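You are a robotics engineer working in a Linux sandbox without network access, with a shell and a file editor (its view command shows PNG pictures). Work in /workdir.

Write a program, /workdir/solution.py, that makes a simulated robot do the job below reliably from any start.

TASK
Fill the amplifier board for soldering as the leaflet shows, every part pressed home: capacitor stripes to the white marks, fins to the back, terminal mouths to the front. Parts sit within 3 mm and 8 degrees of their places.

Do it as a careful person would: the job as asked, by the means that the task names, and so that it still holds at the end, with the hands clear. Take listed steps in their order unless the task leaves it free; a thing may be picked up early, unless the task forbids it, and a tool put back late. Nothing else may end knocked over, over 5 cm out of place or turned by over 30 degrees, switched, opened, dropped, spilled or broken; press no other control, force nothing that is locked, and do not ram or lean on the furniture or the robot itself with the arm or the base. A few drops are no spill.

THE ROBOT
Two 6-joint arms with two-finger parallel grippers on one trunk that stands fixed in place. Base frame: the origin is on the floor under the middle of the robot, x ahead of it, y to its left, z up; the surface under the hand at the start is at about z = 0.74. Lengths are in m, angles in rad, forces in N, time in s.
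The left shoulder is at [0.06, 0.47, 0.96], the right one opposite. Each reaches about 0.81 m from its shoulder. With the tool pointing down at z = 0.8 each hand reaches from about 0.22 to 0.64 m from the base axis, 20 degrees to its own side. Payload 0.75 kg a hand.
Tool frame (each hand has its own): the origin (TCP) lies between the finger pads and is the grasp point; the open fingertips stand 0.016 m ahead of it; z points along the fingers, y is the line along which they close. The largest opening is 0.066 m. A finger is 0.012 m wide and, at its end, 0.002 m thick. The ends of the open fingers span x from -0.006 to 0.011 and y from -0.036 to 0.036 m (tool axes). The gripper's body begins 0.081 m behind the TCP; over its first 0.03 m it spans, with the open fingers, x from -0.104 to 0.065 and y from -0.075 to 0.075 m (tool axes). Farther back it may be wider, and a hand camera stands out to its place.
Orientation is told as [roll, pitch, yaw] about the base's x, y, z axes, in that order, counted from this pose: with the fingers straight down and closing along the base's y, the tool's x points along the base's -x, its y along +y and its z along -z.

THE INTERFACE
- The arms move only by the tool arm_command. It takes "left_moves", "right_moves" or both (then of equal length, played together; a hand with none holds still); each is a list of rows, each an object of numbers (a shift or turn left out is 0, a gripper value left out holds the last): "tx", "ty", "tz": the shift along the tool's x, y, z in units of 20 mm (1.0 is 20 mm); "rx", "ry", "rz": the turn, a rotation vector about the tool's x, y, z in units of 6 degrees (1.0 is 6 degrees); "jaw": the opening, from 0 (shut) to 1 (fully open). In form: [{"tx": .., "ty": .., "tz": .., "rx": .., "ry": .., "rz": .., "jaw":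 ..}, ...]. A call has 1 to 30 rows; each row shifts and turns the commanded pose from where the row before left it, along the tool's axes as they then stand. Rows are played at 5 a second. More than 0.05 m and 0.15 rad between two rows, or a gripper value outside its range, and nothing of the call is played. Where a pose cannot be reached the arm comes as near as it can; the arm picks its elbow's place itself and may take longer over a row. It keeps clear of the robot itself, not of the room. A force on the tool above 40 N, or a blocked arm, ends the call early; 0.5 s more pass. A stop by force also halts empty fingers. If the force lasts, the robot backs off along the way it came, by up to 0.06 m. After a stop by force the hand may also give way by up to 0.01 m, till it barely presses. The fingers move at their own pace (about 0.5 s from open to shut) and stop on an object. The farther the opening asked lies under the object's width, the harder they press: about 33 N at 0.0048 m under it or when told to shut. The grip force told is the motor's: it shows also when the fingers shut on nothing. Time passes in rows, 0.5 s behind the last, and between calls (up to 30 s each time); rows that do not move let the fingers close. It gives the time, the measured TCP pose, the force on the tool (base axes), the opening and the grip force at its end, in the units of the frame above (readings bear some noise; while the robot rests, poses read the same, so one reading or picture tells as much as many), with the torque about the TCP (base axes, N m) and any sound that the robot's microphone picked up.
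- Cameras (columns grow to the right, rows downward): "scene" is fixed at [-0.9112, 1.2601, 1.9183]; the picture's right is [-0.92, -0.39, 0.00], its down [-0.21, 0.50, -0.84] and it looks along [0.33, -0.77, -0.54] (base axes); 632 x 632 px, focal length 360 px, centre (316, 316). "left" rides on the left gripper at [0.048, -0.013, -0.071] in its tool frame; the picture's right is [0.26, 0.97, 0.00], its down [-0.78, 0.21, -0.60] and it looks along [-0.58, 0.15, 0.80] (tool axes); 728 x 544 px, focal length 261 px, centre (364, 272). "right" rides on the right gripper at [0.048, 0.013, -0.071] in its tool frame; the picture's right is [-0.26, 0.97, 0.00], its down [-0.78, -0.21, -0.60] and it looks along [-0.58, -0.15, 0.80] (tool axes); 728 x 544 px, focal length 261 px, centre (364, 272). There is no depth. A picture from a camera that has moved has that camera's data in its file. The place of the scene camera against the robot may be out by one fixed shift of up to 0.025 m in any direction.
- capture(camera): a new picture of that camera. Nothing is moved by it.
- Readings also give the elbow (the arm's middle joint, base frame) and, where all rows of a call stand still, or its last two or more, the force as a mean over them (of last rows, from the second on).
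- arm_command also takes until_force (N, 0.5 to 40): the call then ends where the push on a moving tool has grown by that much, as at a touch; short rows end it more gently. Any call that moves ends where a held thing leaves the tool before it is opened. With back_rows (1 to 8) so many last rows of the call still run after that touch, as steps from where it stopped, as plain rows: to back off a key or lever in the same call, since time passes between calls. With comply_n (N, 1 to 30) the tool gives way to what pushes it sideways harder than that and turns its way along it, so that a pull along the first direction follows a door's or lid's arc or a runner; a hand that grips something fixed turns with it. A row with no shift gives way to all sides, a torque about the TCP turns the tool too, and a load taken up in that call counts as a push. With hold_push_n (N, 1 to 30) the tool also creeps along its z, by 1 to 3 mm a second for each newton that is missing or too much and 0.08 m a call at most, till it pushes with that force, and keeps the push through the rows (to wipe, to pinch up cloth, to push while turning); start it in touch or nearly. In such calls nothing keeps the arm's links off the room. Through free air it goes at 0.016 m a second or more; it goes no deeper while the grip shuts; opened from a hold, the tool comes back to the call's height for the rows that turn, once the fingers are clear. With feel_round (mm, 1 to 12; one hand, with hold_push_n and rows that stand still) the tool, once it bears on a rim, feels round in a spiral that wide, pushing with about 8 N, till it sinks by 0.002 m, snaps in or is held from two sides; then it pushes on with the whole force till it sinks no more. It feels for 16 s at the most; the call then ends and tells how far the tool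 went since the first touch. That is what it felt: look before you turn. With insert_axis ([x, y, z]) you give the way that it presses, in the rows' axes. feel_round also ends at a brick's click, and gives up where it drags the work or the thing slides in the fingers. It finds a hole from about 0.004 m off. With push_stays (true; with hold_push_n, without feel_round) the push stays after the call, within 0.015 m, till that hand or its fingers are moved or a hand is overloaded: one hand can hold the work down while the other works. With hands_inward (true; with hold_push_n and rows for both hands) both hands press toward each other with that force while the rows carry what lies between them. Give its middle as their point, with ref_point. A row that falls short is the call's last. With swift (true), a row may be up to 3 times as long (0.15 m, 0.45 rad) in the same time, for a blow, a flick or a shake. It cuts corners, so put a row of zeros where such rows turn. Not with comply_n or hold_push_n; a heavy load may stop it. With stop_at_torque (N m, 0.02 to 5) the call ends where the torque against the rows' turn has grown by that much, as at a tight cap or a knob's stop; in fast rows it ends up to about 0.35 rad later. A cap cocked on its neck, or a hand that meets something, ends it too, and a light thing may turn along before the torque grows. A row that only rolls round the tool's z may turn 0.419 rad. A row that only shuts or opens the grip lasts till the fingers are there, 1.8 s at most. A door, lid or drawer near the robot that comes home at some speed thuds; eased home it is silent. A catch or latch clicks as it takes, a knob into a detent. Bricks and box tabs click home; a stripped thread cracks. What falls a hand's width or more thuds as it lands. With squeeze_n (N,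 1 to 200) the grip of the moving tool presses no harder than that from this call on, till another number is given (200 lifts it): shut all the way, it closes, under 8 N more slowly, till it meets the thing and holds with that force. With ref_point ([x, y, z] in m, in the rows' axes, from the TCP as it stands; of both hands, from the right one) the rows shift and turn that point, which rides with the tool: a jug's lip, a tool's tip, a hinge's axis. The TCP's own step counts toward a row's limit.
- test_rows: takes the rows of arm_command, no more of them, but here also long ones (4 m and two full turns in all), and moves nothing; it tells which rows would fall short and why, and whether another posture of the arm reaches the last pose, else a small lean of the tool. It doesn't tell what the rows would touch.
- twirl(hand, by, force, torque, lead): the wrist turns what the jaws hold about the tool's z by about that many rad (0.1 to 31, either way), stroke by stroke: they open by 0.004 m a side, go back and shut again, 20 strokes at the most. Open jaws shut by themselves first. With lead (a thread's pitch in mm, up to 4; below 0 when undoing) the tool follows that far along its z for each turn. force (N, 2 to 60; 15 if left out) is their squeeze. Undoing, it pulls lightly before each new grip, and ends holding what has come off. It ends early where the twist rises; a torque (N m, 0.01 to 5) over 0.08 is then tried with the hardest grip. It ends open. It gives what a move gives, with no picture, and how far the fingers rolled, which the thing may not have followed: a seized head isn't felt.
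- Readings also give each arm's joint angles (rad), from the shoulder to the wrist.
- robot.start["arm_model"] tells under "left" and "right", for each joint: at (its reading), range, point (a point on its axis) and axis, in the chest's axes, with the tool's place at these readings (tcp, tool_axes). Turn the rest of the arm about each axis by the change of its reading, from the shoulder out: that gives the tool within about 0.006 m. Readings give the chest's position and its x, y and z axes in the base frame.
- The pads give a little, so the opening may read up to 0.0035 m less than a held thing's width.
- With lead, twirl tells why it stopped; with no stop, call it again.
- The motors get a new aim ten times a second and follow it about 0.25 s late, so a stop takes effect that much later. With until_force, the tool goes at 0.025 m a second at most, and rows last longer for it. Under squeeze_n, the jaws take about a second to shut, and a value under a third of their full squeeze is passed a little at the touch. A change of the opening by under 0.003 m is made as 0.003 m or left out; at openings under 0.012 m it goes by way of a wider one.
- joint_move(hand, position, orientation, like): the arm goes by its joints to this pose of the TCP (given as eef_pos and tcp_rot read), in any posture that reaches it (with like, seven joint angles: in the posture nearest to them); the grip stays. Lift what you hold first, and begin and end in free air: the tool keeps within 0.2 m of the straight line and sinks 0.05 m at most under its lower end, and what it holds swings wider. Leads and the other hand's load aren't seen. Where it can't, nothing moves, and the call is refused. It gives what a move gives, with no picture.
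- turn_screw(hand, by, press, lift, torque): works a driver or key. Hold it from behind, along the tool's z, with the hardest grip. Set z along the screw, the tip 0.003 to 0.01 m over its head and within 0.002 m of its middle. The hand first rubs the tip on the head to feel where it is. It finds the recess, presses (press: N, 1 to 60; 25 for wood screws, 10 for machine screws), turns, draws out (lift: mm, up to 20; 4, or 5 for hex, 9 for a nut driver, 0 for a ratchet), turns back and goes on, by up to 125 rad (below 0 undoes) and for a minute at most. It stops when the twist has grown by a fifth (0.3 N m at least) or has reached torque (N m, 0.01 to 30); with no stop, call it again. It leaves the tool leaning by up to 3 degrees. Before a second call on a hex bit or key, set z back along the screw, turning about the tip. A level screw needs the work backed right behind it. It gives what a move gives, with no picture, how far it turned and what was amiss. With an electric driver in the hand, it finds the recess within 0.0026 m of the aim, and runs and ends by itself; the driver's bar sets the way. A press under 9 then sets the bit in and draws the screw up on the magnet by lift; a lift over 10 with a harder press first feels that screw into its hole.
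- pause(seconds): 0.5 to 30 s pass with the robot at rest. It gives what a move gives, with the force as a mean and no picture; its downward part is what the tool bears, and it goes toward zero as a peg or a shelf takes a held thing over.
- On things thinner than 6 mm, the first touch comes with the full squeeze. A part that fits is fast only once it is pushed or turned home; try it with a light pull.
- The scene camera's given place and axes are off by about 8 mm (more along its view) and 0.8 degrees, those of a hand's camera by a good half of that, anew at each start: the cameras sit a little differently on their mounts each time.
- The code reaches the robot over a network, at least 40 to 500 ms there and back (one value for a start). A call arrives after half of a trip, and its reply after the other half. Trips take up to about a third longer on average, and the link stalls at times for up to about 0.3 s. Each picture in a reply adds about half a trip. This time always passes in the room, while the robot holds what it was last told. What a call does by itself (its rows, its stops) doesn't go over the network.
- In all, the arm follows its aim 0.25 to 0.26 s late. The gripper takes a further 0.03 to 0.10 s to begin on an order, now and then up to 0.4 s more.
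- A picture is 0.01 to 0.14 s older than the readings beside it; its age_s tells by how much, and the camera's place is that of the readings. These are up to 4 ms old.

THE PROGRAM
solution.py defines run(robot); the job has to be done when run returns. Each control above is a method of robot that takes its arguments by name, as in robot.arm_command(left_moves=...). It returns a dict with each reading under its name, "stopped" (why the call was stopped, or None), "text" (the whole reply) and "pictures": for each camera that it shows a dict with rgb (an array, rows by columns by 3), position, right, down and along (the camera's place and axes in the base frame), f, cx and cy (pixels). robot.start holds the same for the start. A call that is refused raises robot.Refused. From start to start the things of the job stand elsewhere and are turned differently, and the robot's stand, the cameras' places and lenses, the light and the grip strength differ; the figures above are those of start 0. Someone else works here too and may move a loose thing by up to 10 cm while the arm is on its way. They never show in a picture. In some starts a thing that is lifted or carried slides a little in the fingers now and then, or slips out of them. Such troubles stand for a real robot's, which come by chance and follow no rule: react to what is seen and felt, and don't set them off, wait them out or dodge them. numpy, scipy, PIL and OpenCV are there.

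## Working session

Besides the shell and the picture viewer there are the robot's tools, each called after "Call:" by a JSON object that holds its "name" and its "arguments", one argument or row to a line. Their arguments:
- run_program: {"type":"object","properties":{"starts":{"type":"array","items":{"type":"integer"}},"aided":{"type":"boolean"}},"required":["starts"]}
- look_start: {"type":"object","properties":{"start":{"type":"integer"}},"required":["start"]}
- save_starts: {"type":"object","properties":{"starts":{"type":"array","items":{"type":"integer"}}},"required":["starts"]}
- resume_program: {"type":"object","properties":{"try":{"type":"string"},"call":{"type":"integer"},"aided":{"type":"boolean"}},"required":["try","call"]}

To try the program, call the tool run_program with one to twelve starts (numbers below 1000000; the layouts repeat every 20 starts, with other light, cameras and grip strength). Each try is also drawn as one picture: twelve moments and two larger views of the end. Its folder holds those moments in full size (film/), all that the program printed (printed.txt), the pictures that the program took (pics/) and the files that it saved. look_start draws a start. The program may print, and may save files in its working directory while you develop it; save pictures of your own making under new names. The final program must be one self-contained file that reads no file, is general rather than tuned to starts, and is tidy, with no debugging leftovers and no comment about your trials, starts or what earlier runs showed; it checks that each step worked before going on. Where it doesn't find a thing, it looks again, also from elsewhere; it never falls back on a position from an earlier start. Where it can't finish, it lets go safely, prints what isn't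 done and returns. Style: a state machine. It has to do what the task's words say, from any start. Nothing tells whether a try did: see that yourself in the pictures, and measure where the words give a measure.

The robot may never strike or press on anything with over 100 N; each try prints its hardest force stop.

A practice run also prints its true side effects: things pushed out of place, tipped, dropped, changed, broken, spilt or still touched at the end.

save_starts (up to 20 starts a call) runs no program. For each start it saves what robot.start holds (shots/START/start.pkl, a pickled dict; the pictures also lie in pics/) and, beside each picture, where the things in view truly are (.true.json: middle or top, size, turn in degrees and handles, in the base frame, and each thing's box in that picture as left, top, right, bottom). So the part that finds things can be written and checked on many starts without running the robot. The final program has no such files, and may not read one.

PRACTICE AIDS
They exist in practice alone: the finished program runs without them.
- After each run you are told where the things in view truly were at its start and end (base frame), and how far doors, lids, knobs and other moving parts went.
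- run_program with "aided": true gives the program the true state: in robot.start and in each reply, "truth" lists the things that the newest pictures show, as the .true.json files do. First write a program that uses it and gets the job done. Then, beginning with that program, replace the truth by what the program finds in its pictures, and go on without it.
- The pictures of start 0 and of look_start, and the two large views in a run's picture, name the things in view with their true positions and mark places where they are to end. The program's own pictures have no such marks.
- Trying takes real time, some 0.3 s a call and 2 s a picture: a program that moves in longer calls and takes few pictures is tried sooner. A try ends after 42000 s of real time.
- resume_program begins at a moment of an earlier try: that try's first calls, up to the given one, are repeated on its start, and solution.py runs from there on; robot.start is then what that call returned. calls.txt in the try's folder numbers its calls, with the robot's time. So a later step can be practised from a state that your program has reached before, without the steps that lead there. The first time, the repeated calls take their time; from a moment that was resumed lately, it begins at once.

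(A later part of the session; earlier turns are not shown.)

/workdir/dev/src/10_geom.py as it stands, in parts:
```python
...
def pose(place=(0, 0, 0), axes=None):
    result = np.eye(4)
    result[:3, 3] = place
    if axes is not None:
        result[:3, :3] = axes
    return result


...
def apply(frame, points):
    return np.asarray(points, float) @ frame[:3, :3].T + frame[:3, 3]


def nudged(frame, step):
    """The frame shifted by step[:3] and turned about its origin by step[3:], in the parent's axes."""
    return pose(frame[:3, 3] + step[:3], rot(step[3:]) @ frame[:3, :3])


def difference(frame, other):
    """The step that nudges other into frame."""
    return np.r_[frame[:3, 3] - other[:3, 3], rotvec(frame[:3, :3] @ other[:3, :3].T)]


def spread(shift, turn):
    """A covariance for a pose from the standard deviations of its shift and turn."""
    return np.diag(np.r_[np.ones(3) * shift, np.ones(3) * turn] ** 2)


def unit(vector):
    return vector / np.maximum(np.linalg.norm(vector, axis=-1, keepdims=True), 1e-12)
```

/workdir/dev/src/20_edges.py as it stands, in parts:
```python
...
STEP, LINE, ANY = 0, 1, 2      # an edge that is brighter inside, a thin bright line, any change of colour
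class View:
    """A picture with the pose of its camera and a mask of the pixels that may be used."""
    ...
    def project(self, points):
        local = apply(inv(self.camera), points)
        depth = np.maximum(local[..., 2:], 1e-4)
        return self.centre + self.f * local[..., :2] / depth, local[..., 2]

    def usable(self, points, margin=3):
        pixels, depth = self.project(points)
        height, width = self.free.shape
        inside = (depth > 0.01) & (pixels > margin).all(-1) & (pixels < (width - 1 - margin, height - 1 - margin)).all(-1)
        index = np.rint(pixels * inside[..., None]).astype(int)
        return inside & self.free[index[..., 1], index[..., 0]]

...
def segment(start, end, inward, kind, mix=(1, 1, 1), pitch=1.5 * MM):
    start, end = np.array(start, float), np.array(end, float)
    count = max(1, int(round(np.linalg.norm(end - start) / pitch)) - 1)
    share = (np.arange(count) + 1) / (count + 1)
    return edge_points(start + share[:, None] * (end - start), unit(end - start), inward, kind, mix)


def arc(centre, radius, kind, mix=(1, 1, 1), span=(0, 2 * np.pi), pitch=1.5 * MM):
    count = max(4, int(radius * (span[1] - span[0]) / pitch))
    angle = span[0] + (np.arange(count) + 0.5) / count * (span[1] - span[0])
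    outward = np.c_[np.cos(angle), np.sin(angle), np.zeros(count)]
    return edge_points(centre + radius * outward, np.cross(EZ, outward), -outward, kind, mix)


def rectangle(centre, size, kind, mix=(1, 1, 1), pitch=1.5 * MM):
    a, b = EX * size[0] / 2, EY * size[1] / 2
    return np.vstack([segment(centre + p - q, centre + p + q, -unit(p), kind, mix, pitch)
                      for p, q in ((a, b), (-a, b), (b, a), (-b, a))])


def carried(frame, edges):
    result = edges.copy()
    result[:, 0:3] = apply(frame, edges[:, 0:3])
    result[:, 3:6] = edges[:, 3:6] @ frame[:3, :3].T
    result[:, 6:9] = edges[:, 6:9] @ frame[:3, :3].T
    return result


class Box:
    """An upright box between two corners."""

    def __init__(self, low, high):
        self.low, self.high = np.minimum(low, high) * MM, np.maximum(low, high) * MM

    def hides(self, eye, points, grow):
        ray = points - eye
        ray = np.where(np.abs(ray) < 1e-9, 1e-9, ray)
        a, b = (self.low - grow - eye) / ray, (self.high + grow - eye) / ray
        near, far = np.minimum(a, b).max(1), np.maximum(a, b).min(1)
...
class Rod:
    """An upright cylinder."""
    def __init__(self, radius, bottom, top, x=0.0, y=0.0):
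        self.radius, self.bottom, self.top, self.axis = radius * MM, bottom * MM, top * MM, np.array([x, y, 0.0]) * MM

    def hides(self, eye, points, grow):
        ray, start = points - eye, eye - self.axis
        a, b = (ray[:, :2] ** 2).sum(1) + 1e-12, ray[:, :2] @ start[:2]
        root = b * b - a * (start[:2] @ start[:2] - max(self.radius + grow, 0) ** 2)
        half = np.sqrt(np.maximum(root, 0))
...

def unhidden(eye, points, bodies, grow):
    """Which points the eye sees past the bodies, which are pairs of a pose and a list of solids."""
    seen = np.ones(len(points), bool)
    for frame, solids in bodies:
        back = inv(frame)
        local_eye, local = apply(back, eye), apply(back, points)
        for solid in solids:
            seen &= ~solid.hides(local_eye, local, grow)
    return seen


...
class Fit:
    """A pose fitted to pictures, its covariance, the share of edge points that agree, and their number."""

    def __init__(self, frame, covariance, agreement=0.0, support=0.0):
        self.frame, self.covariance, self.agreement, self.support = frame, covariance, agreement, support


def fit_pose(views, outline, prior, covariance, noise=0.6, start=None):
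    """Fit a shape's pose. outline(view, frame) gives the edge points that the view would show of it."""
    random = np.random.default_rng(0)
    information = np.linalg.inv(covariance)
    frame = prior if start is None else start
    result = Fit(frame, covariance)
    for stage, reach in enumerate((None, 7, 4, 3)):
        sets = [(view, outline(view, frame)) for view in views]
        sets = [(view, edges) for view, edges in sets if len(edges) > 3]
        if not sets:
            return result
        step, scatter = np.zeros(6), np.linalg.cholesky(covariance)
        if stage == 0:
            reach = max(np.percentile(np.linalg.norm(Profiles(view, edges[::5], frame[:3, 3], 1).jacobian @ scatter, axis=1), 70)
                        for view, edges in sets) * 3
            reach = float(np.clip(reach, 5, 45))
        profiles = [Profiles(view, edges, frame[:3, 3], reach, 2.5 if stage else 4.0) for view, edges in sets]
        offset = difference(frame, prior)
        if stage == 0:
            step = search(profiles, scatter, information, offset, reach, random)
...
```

View /tmp/m.png

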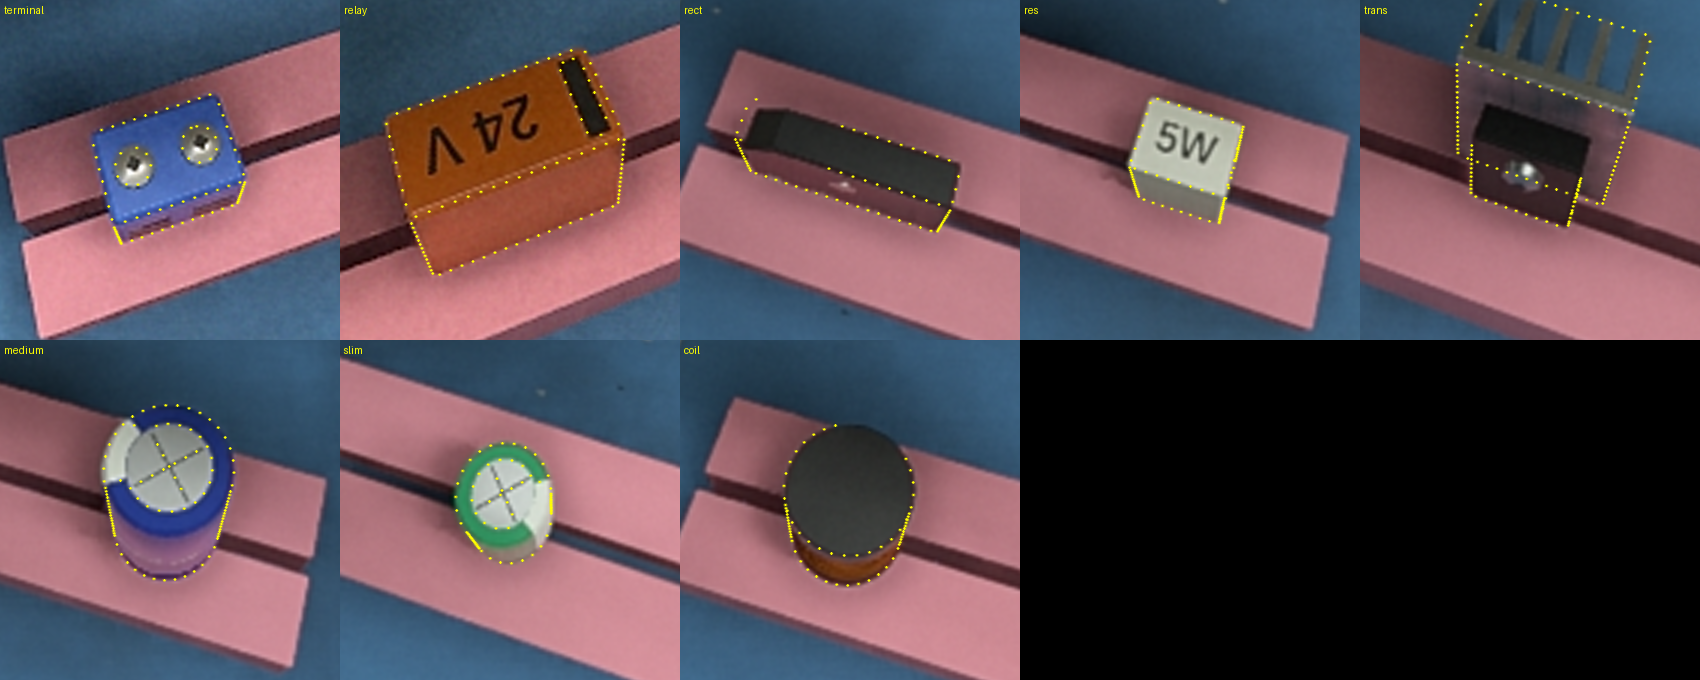

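```bash
cd /workdir/dev; python3 - <<'E'
s=open('src/20_edges.py').read()
a=s.index('class Box:'); b=s.index('def unhidden')
s=s.replace('''        self.low, self.high = np.minimum(low, high) * MM, np.maximum(low, high) * MM
''','''        self.low, self.high = np.minimum(low, high) * MM, np.maximum(low, high) * MM

    def distance(self, points):
        beyond = np.maximum(self.low - points, points - self.high)
        return np.linalg.norm(np.maximum(beyond, 0), axis=1) + np.minimum(beyond.max(1), 0)
''')
s=s.replace('''top * MM, np.array([x, y, 0.0]) * MM
''','''top * MM, np.array([x, y, 0.0]) * MM

    def distance(self, points):
        beyond = np.c_[np.hypot(*(points - self.axis)[:, :2].T) - self.radius, np.maximum(self.bottom - points[:, 2], points[:, 2] - self.top)]
        return np.linalg.norm(np.maximum(beyond, 0), axis=1) + np.minimum(beyond.max(1), 0)
''')
s=s.replace('''def unhidden(''','''class Roll:
    """A cylinder that lies along y at some height."""

    def __init__(self, radius, start, end, height):
        self.rod, self.frame = Rod(radius, start, end), pose(height * MM * EZ, rot(-EX * np.pi / 2))
        self.back = inv(self.frame)

    def distance(self, points):
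        return self.rod.distance(apply(self.back, points))

    def hides(self, eye, points, grow):
        return self.rod.hides(apply(self.back, eye), apply(self.back, points), grow)

    def edges(self, eye, **style):
        return carried(self.frame, self.rod.edges(apply(self.back, eye), **style))


def unhidden(''')
s=s.replace('''    def __init__(self, frame, covariance, agreement=0.0, support=0.0):
        self.frame, self.covariance, self.agreement, self.support = frame, covariance, agreement, support
''','''    def __init__(self, frame, covariance, agreement=0.0, support=0.0):
        self.frame, self.covariance, self.agreement, self.support = frame, covariance, agreement, support
''')
s=s.replace('''        if not sets:
            return result
''','''        if not sets:
            return Fit(prior, covariance)
''').replace("    result = Fit(frame, covariance)\n    for stage","    for stage")
open('src/20_edges.py','w').write(s)
E
cat > src/30_things.py <<'E'


# ---------------------------------------------------------------- the things of the job (sizes in mm)

WHITE, DARK = (1, 0.3, 1), (-1, -1, -1)
FINE = 0.8 * MM
PIN_LENGTH = 7 * MM
HALF_TURN = pose(axes=rot(np.pi * EZ))


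def mm(*values):
    return np.array(values, float) * MM


def patch(centre, u, v, mix):
    """The rim of a rectangle with the half sides u and v."""
    return np.vstack([segment(centre + p - q, centre + p + q, -unit(p), STEP, mix, FINE) for p, q in ((u, v), (-u, v), (v, u), (-v, u))])


class Kind:
    """A kind of part. Its frame lies at its seat, between the pins, with the axes that it has on the finished board.

    marks are pairs of a surface's normal and edges on that surface; a polar part fits only one way round.
    """

    def __init__(self, name, pins, solids, marks=(), polar=True):
        self.name, self.pins, self.solids, self.marks, self.polar = name, mm(*pins), solids, marks, polar
        self.round = isinstance(solids[0], Rod)

    def outline(self, eye):
        """The edges that an eye in the part's frame sees."""
        rows = [solid.edges(eye, pitch=FINE, creases=not (self.round and self.polar)) for solid in self.solids]
        rows += [edges for normal, edges in self.marks if unit(eye - edges[0, 0:3]) @ normal > 0.2]
        rows = np.vstack(rows)
        return rows[unhidden(eye, rows[:, 0:3], [(np.eye(4), self.solids)], -0.4 * MM)]


def capacitor(name, pitch, radius, height, lid):
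    top, stripe, bright = mm(0, 0, height + 0.15), 33 * DEG, (1, 1, 0.5)
    marks = [(EZ, arc(top, lid * MM, STEP, bright, (np.pi / 2 + 0.7, 2.5 * np.pi - 0.7), FINE))]
    for side in (-1, 1):
        outward = np.array([side * np.sin(stripe), np.cos(stripe), 0])
        inward, spoke = side * np.cross(EZ, outward), unit(np.array([1.0, side, 0])) * 0.87 * lid * MM
        marks += [(EZ, segment(top + outward * lid * MM, top + outward * (radius - 0.6) * MM, inward, STEP, bright, FINE)),
                  (outward, segment((outward * radius + 2 * EZ) * MM, (outward * radius + (height - 1) * EZ) * MM, inward, STEP, bright, FINE)),
                  (EZ, segment(top - spoke, top + spoke, np.cross(EZ, spoke), LINE, DARK, FINE))]
    return Kind(name, (pitch / 2, -pitch / 2), [Rod(radius - 0.07, 0.4, height - 0.02 * height)], marks)


def block(depth, width, height):
    return Box((-depth / 2, -width / 2, 0), (depth / 2, width / 2, height))


FUSE = Kind("fuse", (), [Roll(4.95, 9.6, 18.9, 5), Roll(4.95, -18.9, -9.6, 5), Roll(4.7, -9.6, 9.6, 5)], polar=False)
TERMINAL = Kind("terminal block", (5, -5), [block(12.8, 19.4, 19)],
                [(EZ, arc(mm(0, y, 19.7), 2.55 * MM, STEP, (1, 0.7, 0), pitch=FINE)) for y in (5, -5)]
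                + [(-EX, patch(mm(-6.4, y, 6), mm(0, 3.2, 0), mm(0, 0, 3.6), (0, -0.3, -1))) for y in (5, -5)])
RELAY = Kind("relay", (11, -4, -11), [block(12.5, 28.6, 25.1)], [(EZ, patch(mm(0, 11.6, 25.1), mm(5, 0, 0), mm(0, 1.5, 0), DARK))])
RECTIFIER = Kind("rectifier", (12.5, 2.5, -5, -12.5), [Box((-2.8, -15, 0), (2.8, 11, 21)), Box((-2.8, 11, 0), (2.8, 15, 17))])
COIL = Kind("coil", (6, -6), [Rod(8.85, 0, 21.1)], polar=False)
RESISTOR = Kind("resistor", (4.5, -4.5), [block(9.85, 13.8, 26)], polar=False)
SLIM = capacitor("slim capacitor", 5.5, 6.5, 24, 4.25)
MEDIUM = capacitor("medium capacitor", 7.5, 9, 32.1, 5.9)
TRANSISTOR = Kind("transistor", (5.5, 0, -5.5), [Box((2.2, -11.9, 0), (13.4, 11.9, 32.2)), Box((-2.5, -7.75, 0), (2.2, 7.75, 21.3))])
BIG = capacitor("big capacitor", 10, 14.95, 42, 9.9)

# The leaflet's steps, each with its places on the amplifier board.
LEAFLET = (
    ((FUSE, -43, 113), (FUSE, -43, 62)),
    ((TERMINAL, -43, -82), (TERMINAL, -43, -117)),
    ((RELAY, 43, -112), (RECTIFIER, 0, 110)),
    ((COIL, 0, -108), (COIL, -43, -47)),
    ((RESISTOR, 0, -3), (RESISTOR, 0, 28), (RESISTOR, 0, -34), (RESISTOR, 0, -65)),
    ((SLIM, 0, 62), (SLIM, -43, -15)),
    ((MEDIUM, 43, 23), (MEDIUM, -43, 18)),
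    ((TRANSISTOR, 41, -20), (TRANSISTOR, 41, -64)),
    ((BIG, 43, 66), (BIG, 43, 113)),
)
FUSE_SEAT = 4.5     # height of the clips' seats over the board


def print_of(kind, centre):
    """The white print and the holes of one place."""
    boxes = {FUSE: (17.7, 45.7), TERMINAL: (15.6, 22.5), RELAY: (15.7, 31.6), RECTIFIER: (8.6, 32.5), RESISTOR: (12.6, 16.6)}
    rings = {COIL: 10.75, SLIM: 8.25, MEDIUM: 10.75, BIG: 16.75}
    halved = kind.round and kind.polar
    if kind in boxes:
        rows = [rectangle(centre, mm(*boxes[kind]), LINE, WHITE)]
    elif halved:
        radius = rings[kind] * MM
        rows = [arc(centre, radius, LINE, WHITE, (np.pi + 0.1, 2 * np.pi - 0.1)), arc(centre, radius + 0.4 * MM, STEP, WHITE, (0, np.pi))]
        rows += [segment(centre + side * radius * EX, centre + side * mm(2.5, 0, 0), EY, STEP, WHITE) for side in (-1, 1)]
    elif kind.round:
        rows = [arc(centre, rings[kind] * MM, LINE, WHITE)]
    else:
        rows = [rectangle(centre + mm(9.05, 0, 0), mm(10.2, 27.5), STEP, WHITE), segment(centre + mm(-4.3, -13.3, 0), centre + mm(-4.3, 13.3, 0), EX, LINE, WHITE)]
        rows += [segment(centre + mm(-4.3, y, 0), centre + mm(3.9, y, 0), EY, LINE, WHITE) for y in (-13.3, 13.3)]
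    for y in kind.pins:
        rows.append(arc(centre + y * EY, 0.9 * MM, STEP, DARK))
        if y < 0 or not halved:
            rows.append(arc(centre + y * EY, 2.4 * MM, STEP, WHITE, pitch=2.5 * MM))
    return np.vstack(rows)


class Board:
    """The amplifier board in its holder; the frame lies on its top, on the middle row."""
    HEIGHT = 39.8 * MM      # over the tray
    solids = [Box((-64, -140, -6), (66, 140, -0.6))] + [Box((-42, side * 134, -40), (44, side * 162, 4)) for side in (-1, 1)]
    solids += [Box((-50.5, y + side * 10.5, 0), (-35.5, y + side * 21.5, 14.5)) for kind, _, y in LEAFLET[0] for side in (-1, 1)]
    edges = np.vstack([print_of(kind, mm(x, y, 0)) for step in LEAFLET for kind, x, y in step]
                      + [segment(mm(65.8, -138, 0), mm(65.8, 138, 0), -EX, STEP, (0, 1, -1), 4 * MM)])

    @classmethod
    def outline(cls, eye):
        return cls.edges


class Tray:
    """The blue job board with its slotted strips and the fuses' cradles; the frame lies on the middle of its top."""
    SIZE = mm(309, 798.6)
    ROWS, SLOT, TOP = (-75, 0, 75), (185, 375), 12.5
    CRADLES = ((-105, 45), (-105, -45))
    strips = [Box((x - 15, side * 185, 0), (x + 15, side * 375, 12.5)) for x in ROWS for side in (-1, 1)]
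    posts = [Box((x + a * 5.5, y + b * 11.4, 0), (x + a * 10, y + b * 18.6, 11)) for x, y in CRADLES for a in (-1, 1) for b in (-1, 1)]
    solids = strips + posts + [Box((-155, -400, -12), (155, 400, -0.6))]
    edges = np.vstack([rectangle(np.zeros(3), SIZE, STEP, (-1, 0, 1), 5 * MM), rectangle(np.zeros(3), SIZE - 12.4 * MM, LINE, (1, 1, 0), 5 * MM)]
                      + [segment(mm(x + a * 1.42, side * 186, 12.5), mm(x + a * 1.42, side * 374, 12.5), a * EX, STEP, (1, 0.5, 0.5), 3 * MM)
                         for x in ROWS for side in (-1, 1) for a in (-1, 1)])

    @classmethod
    def outline(cls, eye):
        return np.vstack([cls.edges] + [strip.edges(eye, STEP, (1, 0, -0.7), pitch=2.5 * MM) for strip in cls.strips])


class Hand:
    """The gripper in its tool frame. A finger's y counts outward from half the opening."""
    FINGER = np.array([(-1.5, 0, 15.5), (6.5, 0.3, 17), (-1.5, 2, 15.5), (6.5, 2.2, 17), (-23.5, 6, -45), (-26, 7, -54), (-22, 7.5, -59), (17.6, 7.8, -59),
                       (25.2, 7.2, -52), (23.8, 6.4, -44.5), (16.6, 27.7, -58.4), (21.9, 21.1, -41.1), (25.2, 25.6, -44.9), (16.9, 21, -29),
                       (-16.9, 21, -29), (-24, 26, -50)]) * MM
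    LINES = (((-1.35, -0.11, 14.8), (-23.3, 6.04, -45.3), (1, 0, -0.3)), ((7.6, 1.0, 16.8), (16.9, 21.0, -29.0), (-1, -0.5, -0.3)))

    @classmethod
    def fingers(cls, gap):
        return [(cls.FINGER + gap / 2 * EY) * (1, side, 1) for side in (-1, 1)]

    @classmethod
    def outline(cls, gap):
        return np.vstack([segment((mm(*start) + gap / 2 * EY) * (1, side, 1), (mm(*end) + gap / 2 * EY) * (1, side, 1),
                                  np.multiply(inward, (1, side, 1)), STEP, DARK, MM) for start, end, inward in cls.LINES for side in (-1, 1)])
E
cat > src/40_arm.py <<'E'


# ---------------------------------------------------------------- arms

JOINTS = [0, 1, 3, 4, 5, 6]     # the readings hold one joint that the arm hasn't
DOWN = np.diag([-1.0, 1.0, -1.0])


def cross_matrix(vector):
    return np.array([[0, -vector[2], vector[1]], [vector[2], 0, -vector[0]], [-vector[1], vector[0], 0]])


def lever(offset):
    """Turns the step of a frame into the step of a frame that is fixed to it at this offset."""
    result = np.eye(6)
    result[:3, 3:] = -cross_matrix(offset)
    return result


def both(axes):
    return np.kron(np.eye(2), axes)


class Chain:
    """An arm's joints as its model tells them."""

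    def __init__(self, model, chest):
        self.zero, self.range = np.array(model["at"])[JOINTS], np.array(model["range"])[JOINTS]
        self.points, self.axes = np.array(model["point"])[JOINTS] + chest, unit(np.array(model["axis"])[JOINTS])
        self.tool = pose(model["tcp"] + chest, Rotation.from_matrix(np.array(model["tool_axes"]).T).as_matrix())

    def forward(self, joints):
        """The tool's pose and its Jacobian."""
        turn, shift, axes, points = np.eye(3), np.zeros(3), np.empty((6, 3)), np.empty((6, 3))
        for i in range(6):
            axes[i], points[i] = turn @ self.axes[i], turn @ self.points[i] + shift
            turn = turn @ rot(self.axes[i] * (joints[i] - self.zero[i]))
            shift = points[i] - turn @ self.points[i]
        tool = pose(shift, turn) @ self.tool
        return tool, np.vstack([np.cross(axes, tool[:3, 3] - points).T, axes.T])

    def inverse(self, tool, joints):
        """The joints for a pose, found from joints nearby; None where it is out of reach."""
        joints = np.array(joints, float)
        for _ in range(40):
            reached, jacobian = self.forward(joints)
            error = difference(tool, reached)
            if np.abs(error).max() < 1e-6:
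                return joints
            step = np.linalg.solve(jacobian.T @ jacobian + 1e-7 * np.eye(6), jacobian.T @ error)
            joints += step * min(1, 0.3 / np.abs(step).max())
        return None


class Calibration:
    """A Kalman filter for what the readings don't tell.

    For each arm: the joints' offsets, their sag, the step of its base and that of its camera; then the step of the amplifier board.
    """
    OFFSET, SAG, BASE, MOUNT, SIZE = slice(0, 6), slice(6, 9), slice(9, 15), slice(15, 21), 21
    BOARD = slice(42, 48)

    def __init__(self):
        arm = np.r_[[0.035] * 6, [0.012] * 3, [10 * MM] * 3, [0.015] * 3, [4 * MM] * 3, [0.5 * DEG] * 3]
        self.state = np.zeros(48)
        self.covariance = np.diag(np.r_[arm, arm, mm(4, 4, 0.5), 0.002, 0.002, 0.02] ** 2)

    def expected(self, slope, noise):
        return slope @ self.covariance @ slope.T + noise

    def learn(self, slope, noise, prior, covariance, fit):
        """Take in a fit that began from a prior with this covariance, without counting that prior twice."""
        total = np.linalg.inv(fit.covariance)
        information, pull = total - np.linalg.inv(covariance), total @ difference(fit.frame, prior)
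        gain = self.covariance @ slope.T @ np.linalg.inv(np.eye(6) + information @ self.expected(slope, noise))
        self.state += gain @ pull
        self.covariance -= gain @ information @ slope @ self.covariance
        self.covariance = (self.covariance + self.covariance.T) / 2
        self.covariance += np.diag(np.r_[np.tile(np.r_[[1e-4] * 6, [0] * 15], 2), [0] * 6] ** 2)


class Arm:
    """One arm: its readings, where its tool truly is, and moves that allow for the play in its joints."""
    PLAY = np.array([5.5, 15.0, 4.0, 3.0, 2.5, 4.0]) * 1e-3       # half the dead band of each joint
    DROOP = np.array([0.0, -14.0, 8.0, 0.0, -6.0, 0.0]) * 1e-3    # aim minus reading in the middle of that band

    def __init__(self, robot, name, calibration):
        self.robot, self.name, self.calibration = robot, name, calibration
        self.side = 1 if name == "left" else -1
        self.first = 0 if name == "left" else Calibration.SIZE
        start = robot.start
        self.chain = Chain(start["arm_model"][name], np.array(start["chest position"]))
        self.shoulder = self.chain.points[1]
        self.read(start)
        self.told_mount = inv(self.told) @ camera_pose(start["pictures"][name])
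        self.aim = self.joints.copy()
        self.lead = np.array([self.DROOP - self.PLAY, self.DROOP + self.PLAY])     # aim minus reading on the way down and up
        self.jaw = 1.0

    def read(self, reply):
        self.told = pose(reply[self.name + "_eef_pos"], Rotation.from_euler("xyz", reply[self.name + "_tcp_rot"]).as_matrix() @ DOWN)
        rough = np.array(reply[self.name + "_joint angles"])[JOINTS]
        exact = self.chain.inverse(self.told, rough)
        self.joints = exact if exact is not None and np.abs(exact - rough).max() < 0.02 else rough
        self.gap, self.squeeze = reply[self.name + "_finger_gap"], reply[self.name + "_finger_force"]
        self.force = np.array(reply.get(self.name + "_mean force", reply[self.name + "_ft_force"]))

    # where things truly are

    def part(self, piece):
        return self.calibration.state[self.first:self.first + Calibration.SIZE][piece]

    def base(self):
        return nudged(pose(self.shoulder), self.part(Calibration.BASE)) @ pose(-self.shoulder)

    def sag(self, joints):
        """How each joint's sag moves it; it grows with the reach beyond that joint."""
        result = np.zeros((6, 3))
        result[[1, 2, 4], [0, 1, 2]] = self.chain.forward(joints)[1][2, [1, 2, 4]] / 0.5 + (1.0, 0.7, 0.1)
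        return result

    def bend(self, joints):
        return self.part(Calibration.OFFSET) + self.sag(joints) @ self.part(Calibration.SAG)

    def tool_at(self, joints):
        return self.base() @ self.chain.forward(joints + self.bend(joints))[0]

    def joints_for(self, tool, near):
        true = self.chain.inverse(inv(self.base()) @ tool, near + self.bend(near))
        return None if true is None else true - self.bend(true)

    @property
    def tool(self):
        return self.tool_at(self.joints)

    @property
    def mount(self):
        return nudged(self.told_mount, self.part(Calibration.MOUNT))

    def camera_slope(self):
        """How the camera's pose changes with the calibration's state."""
        tool, jacobian = self.chain.forward(self.joints + self.bend(self.joints))
        eye = (tool @ self.mount)[:3, 3]
        joints = lever(eye - tool[:3, 3]) @ jacobian
        slope = np.zeros((6, len(self.calibration.state)))
        slope[:, self.first:self.first + Calibration.SIZE] = np.c_[joints, joints @ self.sag(self.joints), lever(eye - self.shoulder), both(tool[:3, :3])]
        return slope

    # moving

    def play(self, aims, jaw=None, still=0, **options):
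        """Send the joints' aims as rows. Returns the last reply."""
        last, rows = self.chain.forward(self.aim)[0], []
        for aim in aims:
            new = self.chain.forward(aim)[0]
            step = difference(new, last)
            count = int(np.ceil(max(np.linalg.norm(step[:3]) / 0.049, np.linalg.norm(step[3:]) / 0.147, 1e-9)))
            for _ in range(count):
                local = both(last[:3, :3].T) @ step / count
                rows.append(dict(zip(("tx", "ty", "tz", "rx", "ry", "rz"), map(float, np.r_[local[:3] / 0.02, local[3:] / (6 * DEG)]))))
                last = nudged(last, step / count)
            self.aim = aim
        rows += [{"tx": 0.0} for _ in range(still)]
        if jaw is not None:
            rows[0]["jaw"] = self.jaw = float(np.clip(jaw, 0, 1))
        for first in range(0, len(rows), 30):
            reply = self.robot.arm_command(**{self.name + "_moves": rows[first:first + 30]}, **options)
            self.read(reply)
            if reply["stopped"] or "out of reach" in reply["text"]:
                self.aim = self.joints.copy()
                return reply
        return reply

    def follow(self, path, jaw=None, learn=True, **options):
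        """Go through a list of joint readings, each joint's aim leading by its play."""
        lead, anchor, way, aims = np.clip(self.aim - self.joints, *self.lead), self.joints, np.zeros(6), []
        for joints in path:
            moved = np.abs(joints - anchor) > 0.0006
            way = np.where(moved, np.sign(joints - anchor), way)
            anchor = np.where(moved, joints, anchor)
            lead = np.where(way > 0, self.lead[1], np.where(way < 0, self.lead[0], lead))
            aims.append(joints + lead)
        reply = self.play(aims, jaw, **options)
        if learn and not reply["stopped"]:
            miss = np.clip(path[-1] - self.joints, -0.02, 0.02) * np.abs(way)
            self.lead += miss * np.array([np.where(way < 0, 0.6, 0.3), np.where(way > 0, 0.6, 0.3)])
            middle, half = self.lead.mean(0), np.clip((self.lead[1] - self.lead[0]) / 2, 0.3 * self.PLAY, 1.7 * self.PLAY)
            self.lead = np.array([middle - half, middle + half])
        return reply

    def line(self, goal, stride=0.02):
        """The joints along the straight line to a pose of the tool; None where it leaves the arm's reach."""
        start, joints, path = self.tool, self.joints, []
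        step = difference(goal, start)
        count = int(np.ceil(max(np.linalg.norm(step[:3]) / stride, np.linalg.norm(step[3:]) / 0.1, 1e-9)))
        for i in range(1, count + 1):
            joints = self.joints_for(nudged(start, step * i / count), joints)
            if joints is None:
                return None
            path.append(joints)
        return path

    def sweep(self, start, goal):
        """The joints along the straight line in their own space."""
        step = difference(self.tool_at(goal), self.tool_at(start))
        count = int(np.ceil(max(np.linalg.norm(step[:3]) / 0.035, np.abs(goal - start).max() / 0.12, np.linalg.norm(step[3:]) / 0.12, 1e-9)))
        return [start + (goal - start) * i / count for i in range(1, count + 1)]


def camera_pose(picture):
    return pose(picture["position"], Rotation.from_matrix(np.array([picture["right"], picture["down"], picture["along"]]).T).as_matrix())
E
cat > src/50_sight.py <<'E'


# ---------------------------------------------------------------- seeing

READING_NOISE = spread(0.2 * MM, 0.8e-3)


class Part:
    def __init__(self, kind, frame):
        self.kind, self.frame = kind, frame
        self.holder = None      # the arm that holds it; its frame is then relative to that arm's tool

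    @property
    def where(self):
        return self.frame if self.holder is None else self.holder.tool @ self.frame


class Scene:
    """What is known of the bench, and the looks that keep it up to date."""

    def __init__(self, robot):
        self.robot, self.calibration = robot, Calibration()
        self.arms = [Arm(robot, name, self.calibration) for name in ("left", "right")]
        self.tray = self.rough_board = None
        self.parts = []

    @property
    def board(self):
        return nudged(self.rough_board, self.calibration.state[Calibration.BOARD])

    def fixtures(self):
        return [(self.tray, Tray.solids), (self.board, Board.solids)]

    def bodies(self, without=None):
        return [(part.where, part.kind.solids) for part in self.parts if part is not without]

    def hide_fingers(self, view, arm):
        """Mask the fingers, and the dark shapes that reach into the picture from its rim."""
        mask = np.zeros(view.free.shape, np.uint8)
        for finger in Hand.fingers(arm.gap):
            pixels = view.project(apply(view.camera @ inv(arm.mount), finger))[0]
            cv2.fillConvexPoly(mask, cv2.convexHull(np.clip(pixels, -3000, 3000).astype(np.int32)), 1)
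        view.free = cv2.dilate(mask, np.ones((7, 7), np.uint8)) == 0

    def fit_fingers(self, arm, picture):
        """Learn from the fingers how the camera sits on the hand."""
        view, mount = View(picture, arm.mount), arm.mount
        slope = np.zeros((6, len(self.calibration.state)))
        slope[:, arm.first:arm.first + Calibration.SIZE][:, Calibration.MOUNT] = -np.eye(6)
        noise, pivot = spread(0.4 * MM, 0.3 * DEG), pose(mount[:3, 3])
        covariance = self.calibration.expected(slope, noise)

        def outline(view, frame):
            edges = carried(frame @ inv(pivot), Hand.outline(arm.gap))
            return edges[view.usable(edges[:, 0:3])]

        fit = fit_pose([view], outline, pivot, covariance)
        if fit.agreement > 0.4:
            self.calibration.learn(slope, noise, pivot, covariance, fit)
        return fit

    def fit_fixture(self, arm, view, fixture):
        """Learn from the tray or the amplifier board where the camera is."""
        view.camera = arm.tool @ arm.mount
        eye, frame = view.camera[:3, 3], self.board if fixture is Board else self.tray
        slope = -arm.camera_slope()
        if fixture is Board:
            slope[:, Calibration.BOARD] = lever(eye - frame[:3, 3])
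        covariance, pivot = 2 * self.calibration.expected(slope, 2 * READING_NOISE), pose(eye)
        edges = carried(frame, fixture.outline(apply(inv(frame), eye)))
        edges = edges[np.linalg.norm(edges[:, 0:3] - eye, axis=1) < 0.4]
        edges = edges[view.usable(edges[:, 0:3], -40 if np.trace(covariance[:3, :3]) > 0.003 ** 2 and False else 3)]
        edges = edges[unhidden(eye, edges[:, 0:3], self.fixtures(), -0.2 * MM) & unhidden(eye, edges[:, 0:3], self.bodies(), 0.7 * MM)]

        def outline(view, moved):
            rows = carried(moved @ inv(pivot), edges)
            return rows[view.usable(rows[:, 0:3])]

        fit = fit_pose([view], outline, pivot, covariance)
        if fit.agreement > 0.35 and fit.support > 40:
            self.calibration.learn(slope, READING_NOISE, pivot, covariance, fit)
            view.camera = inv(fit.frame @ inv(pivot)) @ view.camera
        return fit

    def look(self, arm, fingers=False):
        """Take a picture with this hand's camera and learn from it. Returns the view."""
        picture = self.robot.capture(camera=arm.name)["pictures"][arm.name]
        if fingers:
            self.fit_fingers(arm, picture)
        view = View(picture, arm.tool @ arm.mount)
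        self.hide_fingers(view, arm)
        order = (Board, Tray) if abs(apply(inv(self.tray), arm.tool[:3, 3])[1]) > 0.16 else (Tray, Board)
        view.fits = [self.fit_fixture(arm, view, fixture) for fixture in order]
        view.camera = arm.tool @ arm.mount
        return view

    def fit_part(self, views, part, prior, covariance, start=None):
        def outline(view, frame):
            eye = view.camera[:3, 3]
            edges = carried(frame, part.kind.outline(apply(inv(frame), eye)))
            edges = edges[view.usable(edges[:, 0:3])]
            return edges[unhidden(eye, edges[:, 0:3], others, -0.5 * MM)]

        others = self.bodies(part) + self.fixtures()
        return fit_pose(views, outline, prior, covariance, start=start)
E
cat > xlib.py <<'E'


# ---- experiment helpers
import pickle, time
np.set_printoptions(precision=2,suppress=True,linewidth=200)
def orient(yaw,pitch,roll=0): return rot([0,0,yaw*DEG])@rot([roll*DEG,0,0])@rot([0,-pitch*DEG,0])@DOWN
LAYOUT=[(BIG,.64,.21,0),(BIG,.64,.35,1),(MEDIUM,.565,.21,0),(MEDIUM,.64,-.35,0),(SLIM,.49,.28,1),(SLIM,.49,-.35,0),(RESISTOR,.49,.21,0),(RESISTOR,.565,.28,0),(RESISTOR,.49,-.28,0),(RESISTOR,.565,-.35,0),(COIL,.565,.35,0),(COIL,.565,-.21,0),(TRANSISTOR,.64,.28,0),(TRANSISTOR,.64,-.21,0),(RELAY,.64,-.28,1),(RECTIFIER,.49,.35,0),(TERMINAL,.49,-.21,0),(TERMINAL,.565,-.28,1),(FUSE,.4592,.045,0),(FUSE,.4592,-.045,0)]
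class Rec:
    def __init__(s,robot): s.r=robot; s.start=robot.start; s.Refused=robot.Refused; s.n=0; s.last=None; s.truth=None; s.calls=[]
    def __getattr__(s,k):
        def f(**kw):
            rep=getattr(s.r,k)(**kw); s.n+=1
            if k!='capture': s.last=rep
            if rep.get('truth'): s.truth=rep['truth']
            s.calls.append((k,kw,{a:b for a,b in rep.items() if a not in('pictures','truth')}))
            return rep
        return f
class X:
    def __init__(s,robot):
        s.robot=Rec(robot); s.sc=Scene(s.robot); sc=s.sc
        sc.tray=pose((.565,0,.752)); sc.rough_board=pose((.574,0,.7918))
        sc.parts=[Part(k,pose((x,y,.7645 if k is not FUSE else .7584),rot(EZ*np.pi*f))) for k,x,y,f in LAYOUT]
        s.L,s.R=sc.arms; s.views=[]
    def part(s,x,y): return min(s.sc.parts,key=lambda p:np.hypot(*(p.where[:2,3]-(x,y))))
    def solve(s,arm,T):
        d=T[:3,3]-arm.shoulder; az=np.arctan2(d[1],d[0]); yaw=np.arctan2(-T[0,1],T[1,1])
        q=arm.joints_for(T,np.array([az,0.6,1.2,0,1.1,(az-yaw+np.pi)%(2*np.pi)-np.pi]))
        assert q is not None and q[2]>0.62 and q[1]<1.2,('reach',T[:3,3],q)
        return q
    def travel(s,arm,T,jaw=None): return arm.follow(arm.sweep(arm.joints,s.solve(arm,T)),jaw)
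    def err(s,arm,T):
        d=difference(arm.tool,T); return np.r_[d[:3]*1e3,d[3:]/DEG]
    def go(s,arm,T,stride=0.02,**kw): return arm.follow(arm.line(T,stride),**kw)
    def settle(s,arm,T,tol=0.6,ztol=2,n=6):
        out=[]
        for i in range(n):
            e=s.err(arm,T); out.append(e[:3].round(1).tolist())
            if np.hypot(*e[:2])<tol and abs(e[2])<ztol: break
            s.go(arm,T)
        return out
    def look(s,arm,tag='',fingers=False,keep=True):
        c=arm.tool@arm.mount; v=s.sc.look(arm,fingers); v.tag=tag; v.gap=arm.gap; v.tool=arm.tool; v.moved=difference(v.camera,c)
        if keep: s.views.append(dict(tag=tag,rgb=v.rgb.astype(np.uint8),camera=v.camera,gap=arm.gap,tool=arm.tool,f=v.f,hand=arm.name,truth=s.robot.truth,n=s.robot.n,board=s.sc.board,parts=[(p.kind.name,p.where,p.holder is not None) for p in s.sc.parts]))
        return v
    def calibrate(s,arm,verbose=False):
        k=arm.side; s.travel(arm,pose((.42,k*.3,1.0),orient(0,0)),1.)
        for p,y,t,j in (((.55,.2,.9),0,10,1),((.52,.1,.87),25,20,.6),((.56,.0,.87),40,42,.3),((.53,.12,.87),90,0,1),((.55,.28,.87),-60,0,.6),((.55,.25,.86),0,0,1)):
            s.travel(arm,pose((p[0],k*p[1],p[2]),orient(-k*y,t)),j); v=s.look(arm,'cal',True,False)
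            if verbose: print('cal',arm.name,v.moved[:3]*1e3,v.moved[3:]/DEG,[(round(f.agreement,2),int(f.support)) for f in v.fits])
    def truth(s,part):
        c=apply(part.where,mm(0,0,10)); T=[t for t in (s.robot.truth or []) if part.kind.name in t['name']]
        if not T: return None
        t=min(T,key=lambda t:np.linalg.norm(t['centre']-c)); return t['centre'],t['yaw'],t['tilt'],t['foot_top_z']
    def save(s): pickle.dump((s.views,s.robot.calls),open('x.pkl','wb'))
E
cat > x1.py <<'E'
def run(robot):
    x=X(robot); a=x.R
    try:
        x.travel(x.L,pose((.35,.45,1.0),orient(0,0)))
        x.calibrate(a,True); print(x.sc.calibration.state[21:]*1e3)
        part=x.part(.49,-.21); G=pose((.49+.0025,-.21,.7645+.021),orient(0,0))
        up=lambda T,d: pose(T[:3,3]+EZ*d*MM,T[:3,:3])
        x.travel(a,up(G,40),0.55); x.look(a,'hover'); print(x.settle(a,up(G,20))); x.look(a,'near')
        x.go(a,G,0.006); print(x.settle(a,G)); x.look(a,'around')
        a.play([],0,still=1); print('gap',a.gap,a.squeeze,x.err(a,G)); x.look(a,'shut'); print(x.truth(part))
        part.frame=inv(a.tool)@part.frame; part.holder=a
        for d in (4,10,30,60): x.go(a,up(G,d),0.006); print(d,x.err(a,up(G,d)),a.force,a.gap)
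        x.look(a,'lifted'); print(x.truth(part),part.where[:3,3]*1e3)
        S=x.sc.board@pose(mm(-43,-117,0))@inv(part.frame)
        x.travel(a,up(S,40)); x.look(a,'over'); print(x.settle(a,up(S,11),0.5,1.5)); x.look(a,'close'); print(x.truth(part),part.where[:3,3]*1e3)
        for d in (8,6,4,2,0,-2,-4,-7,-10,-14):
            r=x.go(a,up(S,d),learn=False); print(d,x.err(a,S),a.force,(a.aim-a.joints)*1e3,r['stopped'],[l for l in r['text'].split('\n') if 'sound' in l or 'hear' in l])
            if d in(6,2,-4,-14): x.look(a,'down%d'%d); print(x.truth(part))
        a.play([],0.55,still=1); print(x.err(a,S)); x.look(a,'open'); print(x.truth(part))
        part.frame=part.where; part.holder=None
        x.go(a,up(S,50),0.01); x.look(a,'left'); print(x.truth(part))
    finally: x.save()
E
cat > mk.sh <<'E'
#!/bin/bash
cd /workdir/dev; cat src/*.py xlib.py $1 > ../solution.py; cd ..; python3 -c "import solution"
E
chmod +x mk.sh; ./mk.sh x1.py
```

```text
(no output)
```

Call:
{"name": "run_program", "arguments": {
  "starts": [2],
  "aided": true
}}

```text
start 2: the program crashed; ended at 10 s after 8 calls; force stops 0; side effects: none; picture: runs/009_start2/film.png
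truly, at the start (base frame, m): big capacitor middle [0.64, 0.21, 0.782], turned -90.0 degrees; big capacitor middle [0.64, 0.35, 0.782], turned 90.0 degrees; medium capacitor middle [0.565, 0.21, 0.777], turned -90.0 degrees; medium capacitor middle [0.64, -0.35, 0.777], turned -90.0 degrees; slim capacitor middle [0.49, 0.28, 0.773], turned 90.0 degrees; cement resistor middle [0.49, 0.21, 0.774], turned -90.0 degrees; cement resistor middle [0.565, 0.28, 0.774], turned -90.0 degrees; copper coil middle [0.565, 0.35, 0.772], turned -90.0 degrees; copper coil middle [0.565, -0.21, 0.772], turned -90.0 degrees; finned transistor middle [0.645, 0.28, 0.777], turned -90.0 degrees; finned transistor middle [0.645, -0.21, 0.777], turned -90.0 degrees; speaker relay middle [0.64, -0.28, 0.774], turned 90.0 degrees; bridge rectifier middle [0.49, 0.35, 0.772], turned -90.0 degrees; terminal block middle [0.49, -0.21, 0.771], turned -90.0 degrees; terminal block middle [0.565, -0.28, 0.771], turned 90.0 degrees; cartridge fuse middle [0.459, -0.045, 0.764], turned -90.0 degrees
truly, at the end (base frame, m): big capacitor middle [0.64, 0.21, 0.782], turned -90.0 degrees; big capacitor middle [0.64, 0.35, 0.782], turned 90.0 degrees; medium capacitor middle [0.565, 0.21, 0.777], turned -90.0 degrees; medium capacitor middle [0.64, -0.35, 0.777], turned -90.0 degrees; slim capacitor middle [0.49, 0.28, 0.773], turned 90.0 degrees; cement resistor middle [0.49, 0.21, 0.774], turned -90.0 degrees; cement resistor middle [0.565, 0.28, 0.774], turned -90.0 degrees; copper coil middle [0.565, 0.35, 0.772], turned -90.0 degrees; finned transistor middle [0.645, 0.28, 0.777], turned -90.0 degrees; finned transistor middle [0.645, -0.21, 0.777], turned -90.0 degrees; speaker relay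 middle [0.64, -0.28, 0.774], turned 90.0 degrees; bridge rectifier middle [0.49, 0.35, 0.772], turned -90.0 degrees; terminal block middle [0.49, -0.21, 0.771], turned -90.0 degrees; cartridge fuse middle [0.459, -0.045, 0.764], turned -90.0 degrees; bare amplifier board middle [0.575, 0.0, 0.779], turned -90.0 degrees; blue job board middle [0.565, 0.0, 0.752], turned -90.0 degrees
cal right [-1.38 -0.58  6.2 ] [-4.29  0.19  5.67] [(np.float64(0.88), 373), (np.float64(0.78), 683)]
cal right [-0.31 -1.46 -0.37] [-0.19 -0.16 -0.14] [(np.float64(0.77), 428), (np.float64(0.82), 506)]
cal right [-0.78 -2.32 -1.58] [-0.13 -0.26 -0.18] [(np.float64(0.77), 218), (np.float64(0.83), 783)]
Traceback (most recent call last):
  File "solution.py", line 864, in run
    x.calibrate(a,True); print(x.sc.calibration.state[21:]*1e3)
    ~~~~~~~~~~~^^^^^^^^
  File "solution.py", line 853, in calibrate
    s.travel(arm,pose((p[0],k*p[1],p[2]),orient(-k*y,t)),j); v=s.look(arm,'cal',True,False)
    ~~~~~~~~^^^^^^^^^^^^^^^^^^^^^^^^^^^^^^^^^^^^^^^^^^^^^^^
  File "solution.py", line 835, in travel
    def travel(s,arm,T,jaw=None): return arm.follow(arm.sweep(arm.joints,s.solve(arm,T)),jaw)
                                                                         ~~~~~~~^^^^^^^
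  File "solution.py", line 833, in solve
    assert q is not None and q[2]>0.62 and q[1]<1.2,('reach',T[:3,3],q)
           ^^^^^^^^^^^^^^^^^^^^^^^^^^^^^^^^^^^^^^^^
AssertionError: ('reach', array([ 0.53, -0.12,  0.87]), array([ 0.62,  0.98,  0.62,  0.05,  1.51, -0.87]))
```

```bash
cd /workdir/dev; sed -i 's/q\[2\]>0.62/q[2]>0.45/; s/((.53,.12,.87),90,0,1)/((.52,.14,.87),90,0,1)/; s/(round(f.agreement,2),int(f.support))/(round(float(f.agreement),2),int(f.support))/' xlib.py; ./mk.sh x1.py
```

```text
(no output)
```

Call:
{"name": "run_program", "arguments": {
  "starts": [2],
  "aided": true
}}

```text
start 2: the program ran to its end; ended at 52 s after 56 calls; force stops 0; side effects: none; picture: runs/010_start2/film.png
truly, at the start (base frame, m): big capacitor middle [0.64, 0.21, 0.782], turned -90.0 degrees; big capacitor middle [0.64, 0.35, 0.782], turned 90.0 degrees; medium capacitor middle [0.565, 0.21, 0.777], turned -90.0 degrees; medium capacitor middle [0.64, -0.35, 0.777], turned -90.0 degrees; slim capacitor middle [0.49, 0.28, 0.773], turned 90.0 degrees; cement resistor middle [0.49, 0.21, 0.774], turned -90.0 degrees; cement resistor middle [0.565, 0.28, 0.774], turned -90.0 degrees; copper coil middle [0.565, 0.35, 0.772], turned -90.0 degrees; copper coil middle [0.565, -0.21, 0.772], turned -90.0 degrees; finned transistor middle [0.645, 0.28, 0.777], turned -90.0 degrees; finned transistor middle [0.645, -0.21, 0.777], turned -90.0 degrees; speaker relay middle [0.64, -0.28, 0.774], turned 90.0 degrees; bridge rectifier middle [0.49, 0.35, 0.772], turned -90.0 degrees; terminal block middle [0.49, -0.21, 0.771], turned -90.0 degrees; terminal block middle [0.565, -0.28, 0.771], turned 90.0 degrees; cartridge fuse middle [0.459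, -0.045, 0.764], turned -90.0 degrees
truly, at the end (base frame, m): big capacitor middle [0.64, 0.21, 0.782], turned -90.0 degrees; big capacitor middle [0.64, 0.35, 0.782], turned 90.0 degrees; medium capacitor middle [0.565, 0.21, 0.777], turned -90.0 degrees; medium capacitor middle [0.64, -0.35, 0.777], turned -90.0 degrees; slim capacitor middle [0.49, 0.28, 0.773], turned 90.0 degrees; slim capacitor middle [0.49, -0.35, 0.773], turned -90.0 degrees; cement resistor middle [0.49, 0.21, 0.774], turned -90.0 degrees; cement resistor middle [0.565, 0.28, 0.774], turned -90.0 degrees; cement resistor middle [0.49, -0.28, 0.774], turned -90.0 degrees; cement resistor middle [0.565, -0.35, 0.774], turned -90.0 degrees; copper coil middle [0.565, 0.35, 0.772], turned -90.0 degrees; copper coil middle [0.565, -0.21, 0.772], turned -90.0 degrees; finned transistor middle [0.645, 0.28, 0.777], turned -90.0 degrees; finned transistor middle [0.646, -0.21, 0.777], turned -90.0 degrees; speaker relay middle [0.64, -0.28, 0.774], turned 90.0 degrees; bridge rectifier middle [0.49, 0.35, 0.772], turned -90.0 degrees
21 0.03 0.01] [(0.83, 297), (0.75, 629)]
cal right [-0.52  0.07  0.41] [ 0.04 -0.04 -0.03] [(0.0, 0), (0.77, 645)]
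cal right [ 0.01 -0.14  0.13] [-0.05 -0.03  0.01] [(0.9, 164), (0.79, 700)]
[ 10.19   8.42  -1.88 -43.86  28.44 -89.16  -4.16   9.95  -3.02   4.53   1.83  -2.52  -1.66  -9.97   1.85   0.12   3.53  -9.78   4.28   2.25   6.72  -0.01  -0.    -0.02   0.4   -0.41   0.44]
[[1.4, 2.7, 21.6], [-0.1, 1.5, 0.1], [-0.7, -0.7, -1.6], [0.2, -1.0, 1.1], [-0.4, -0.3, 1.0]]
[[0.6, -0.0, 0.5], [0.1, 0.3, -0.1]]
gap 0.0189 32.7 [ 0.25  0.22 -0.18  0.16 -0.04  0.12]
([0.49, -0.209, 0.771], -90.0, 0, [0.758, 0.784])
4 [ 0.16 -0.59 -0.76 -0.23  0.27  0.07] [-0.9 -0.4 -2.3] 0.0189
10 [-0.54 -0.25  0.8   0.03  0.05 -0.18] [ 3.8  1.9 -2.4] 0.0189
30 [-0.35 -1.11 -0.77 -0.03 -0.2   0.09] [-0.5 -0.1 -2.7] 0.0189
60 [-0.22 -0.88 -0.74 -0.08 -0.16 -0.41] [ 0.3 -1.1 -2.7] 0.0189
([0.49, -0.21, 0.831], -90.0, 0, [0.818, 0.844]) [ 489.72 -210.99  824.  ]
[[0.4, -1.1, 29.2], [3.3, 0.9, 3.4], [1.7, 0.9, -1.9], [0.8, 0.4, -0.3], [-0.5, 0.1, 1.4]]
([0.53, -0.116, 0.81], -90.0, 5, [0.797, 0.824]) [ 530.62 -116.93  804.03]
8 [ 0.39  1.02 10.78  0.2  -0.15 -0.17] [-6.3 -5.2 -0.8] [ -3.78  -6.66  13.19  -7.37 -14.89   5.83] None []
6 [ 0.3   0.79  6.79  0.09 -0.08 -0.15] [2.5 3.3 5.9] [ -3.85  -9.95  26.61 -10.33 -13.52  -5.66] None []
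([0.531, -0.116, 0.804], -90.0, 1, [0.791, 0.818])
4 [ 0.49  0.53  6.32  0.09 -0.07 -0.18] [0.5 0.8 5.4] [ -3.23  -8.7   29.29 -10.46 -17.66  -5.43] None []
2 [ 0.49  0.62  6.32  0.09 -0.07 -0.18] [0.  0.8 4.4] [ -3.34  -7.11  32.88 -10.45 -22.84  -5.62] None []
([0.531, -0.116, 0.804], -90.0, 1, [0.791, 0.818])
0 [ 0.39  0.97  6.11  0.22 -0.07 -0.17] [1.9 1.1 8.3] [ -3.26  -4.17  33.06 -12.28 -24.57  -5.25] None []
-2 [ 0.49  0.97  6.11  0.22 -0.07 -0.17] [ 0.8  0.8 12.2] [ -3.13  -2.62  36.74 -12.28 -29.8   -5.21] None []
-4 [ 0.6   1.07  6.01  0.22 -0.13 -0.17] [-0.8 -1.2 12.8] [ -3.27  -0.48  38.91 -11.59 -33.36  -5.52] None []
([0.532, -0.116, 0.804], -90.0, 1, [0.791, 0.817])
-7 [ 0.63  1.01  6.12  0.28 -0.13 -0.16] [-1.9 -1.2 14.5] [ -2.91   3.94  40.66 -12.43 -38.93  -4.87] None []
-10 [ 0.83  1.11  6.02  0.33 -0.25 -0.15] [-2.3 -2.9 17. ] [ -2.69   8.82  40.76 -11.84 -41.76  -4.91] None []
-14 [ 1.23  0.92  5.81  0.38 -0.24 -0.04] [-7.7 -5.3 18.9] [ -1.45  12.78  45.69 -12.7  -50.17  -1.85] None []
([0.532, -0.116, 0.804], -90.0, 2, [0.791, 0.817])
[ 1.94  1.58 -5.56  0.27 -0.23 -0.06]
([0.532, -0.116, 0.804], -90.0, 2, [0.791, 0.818])
None
```

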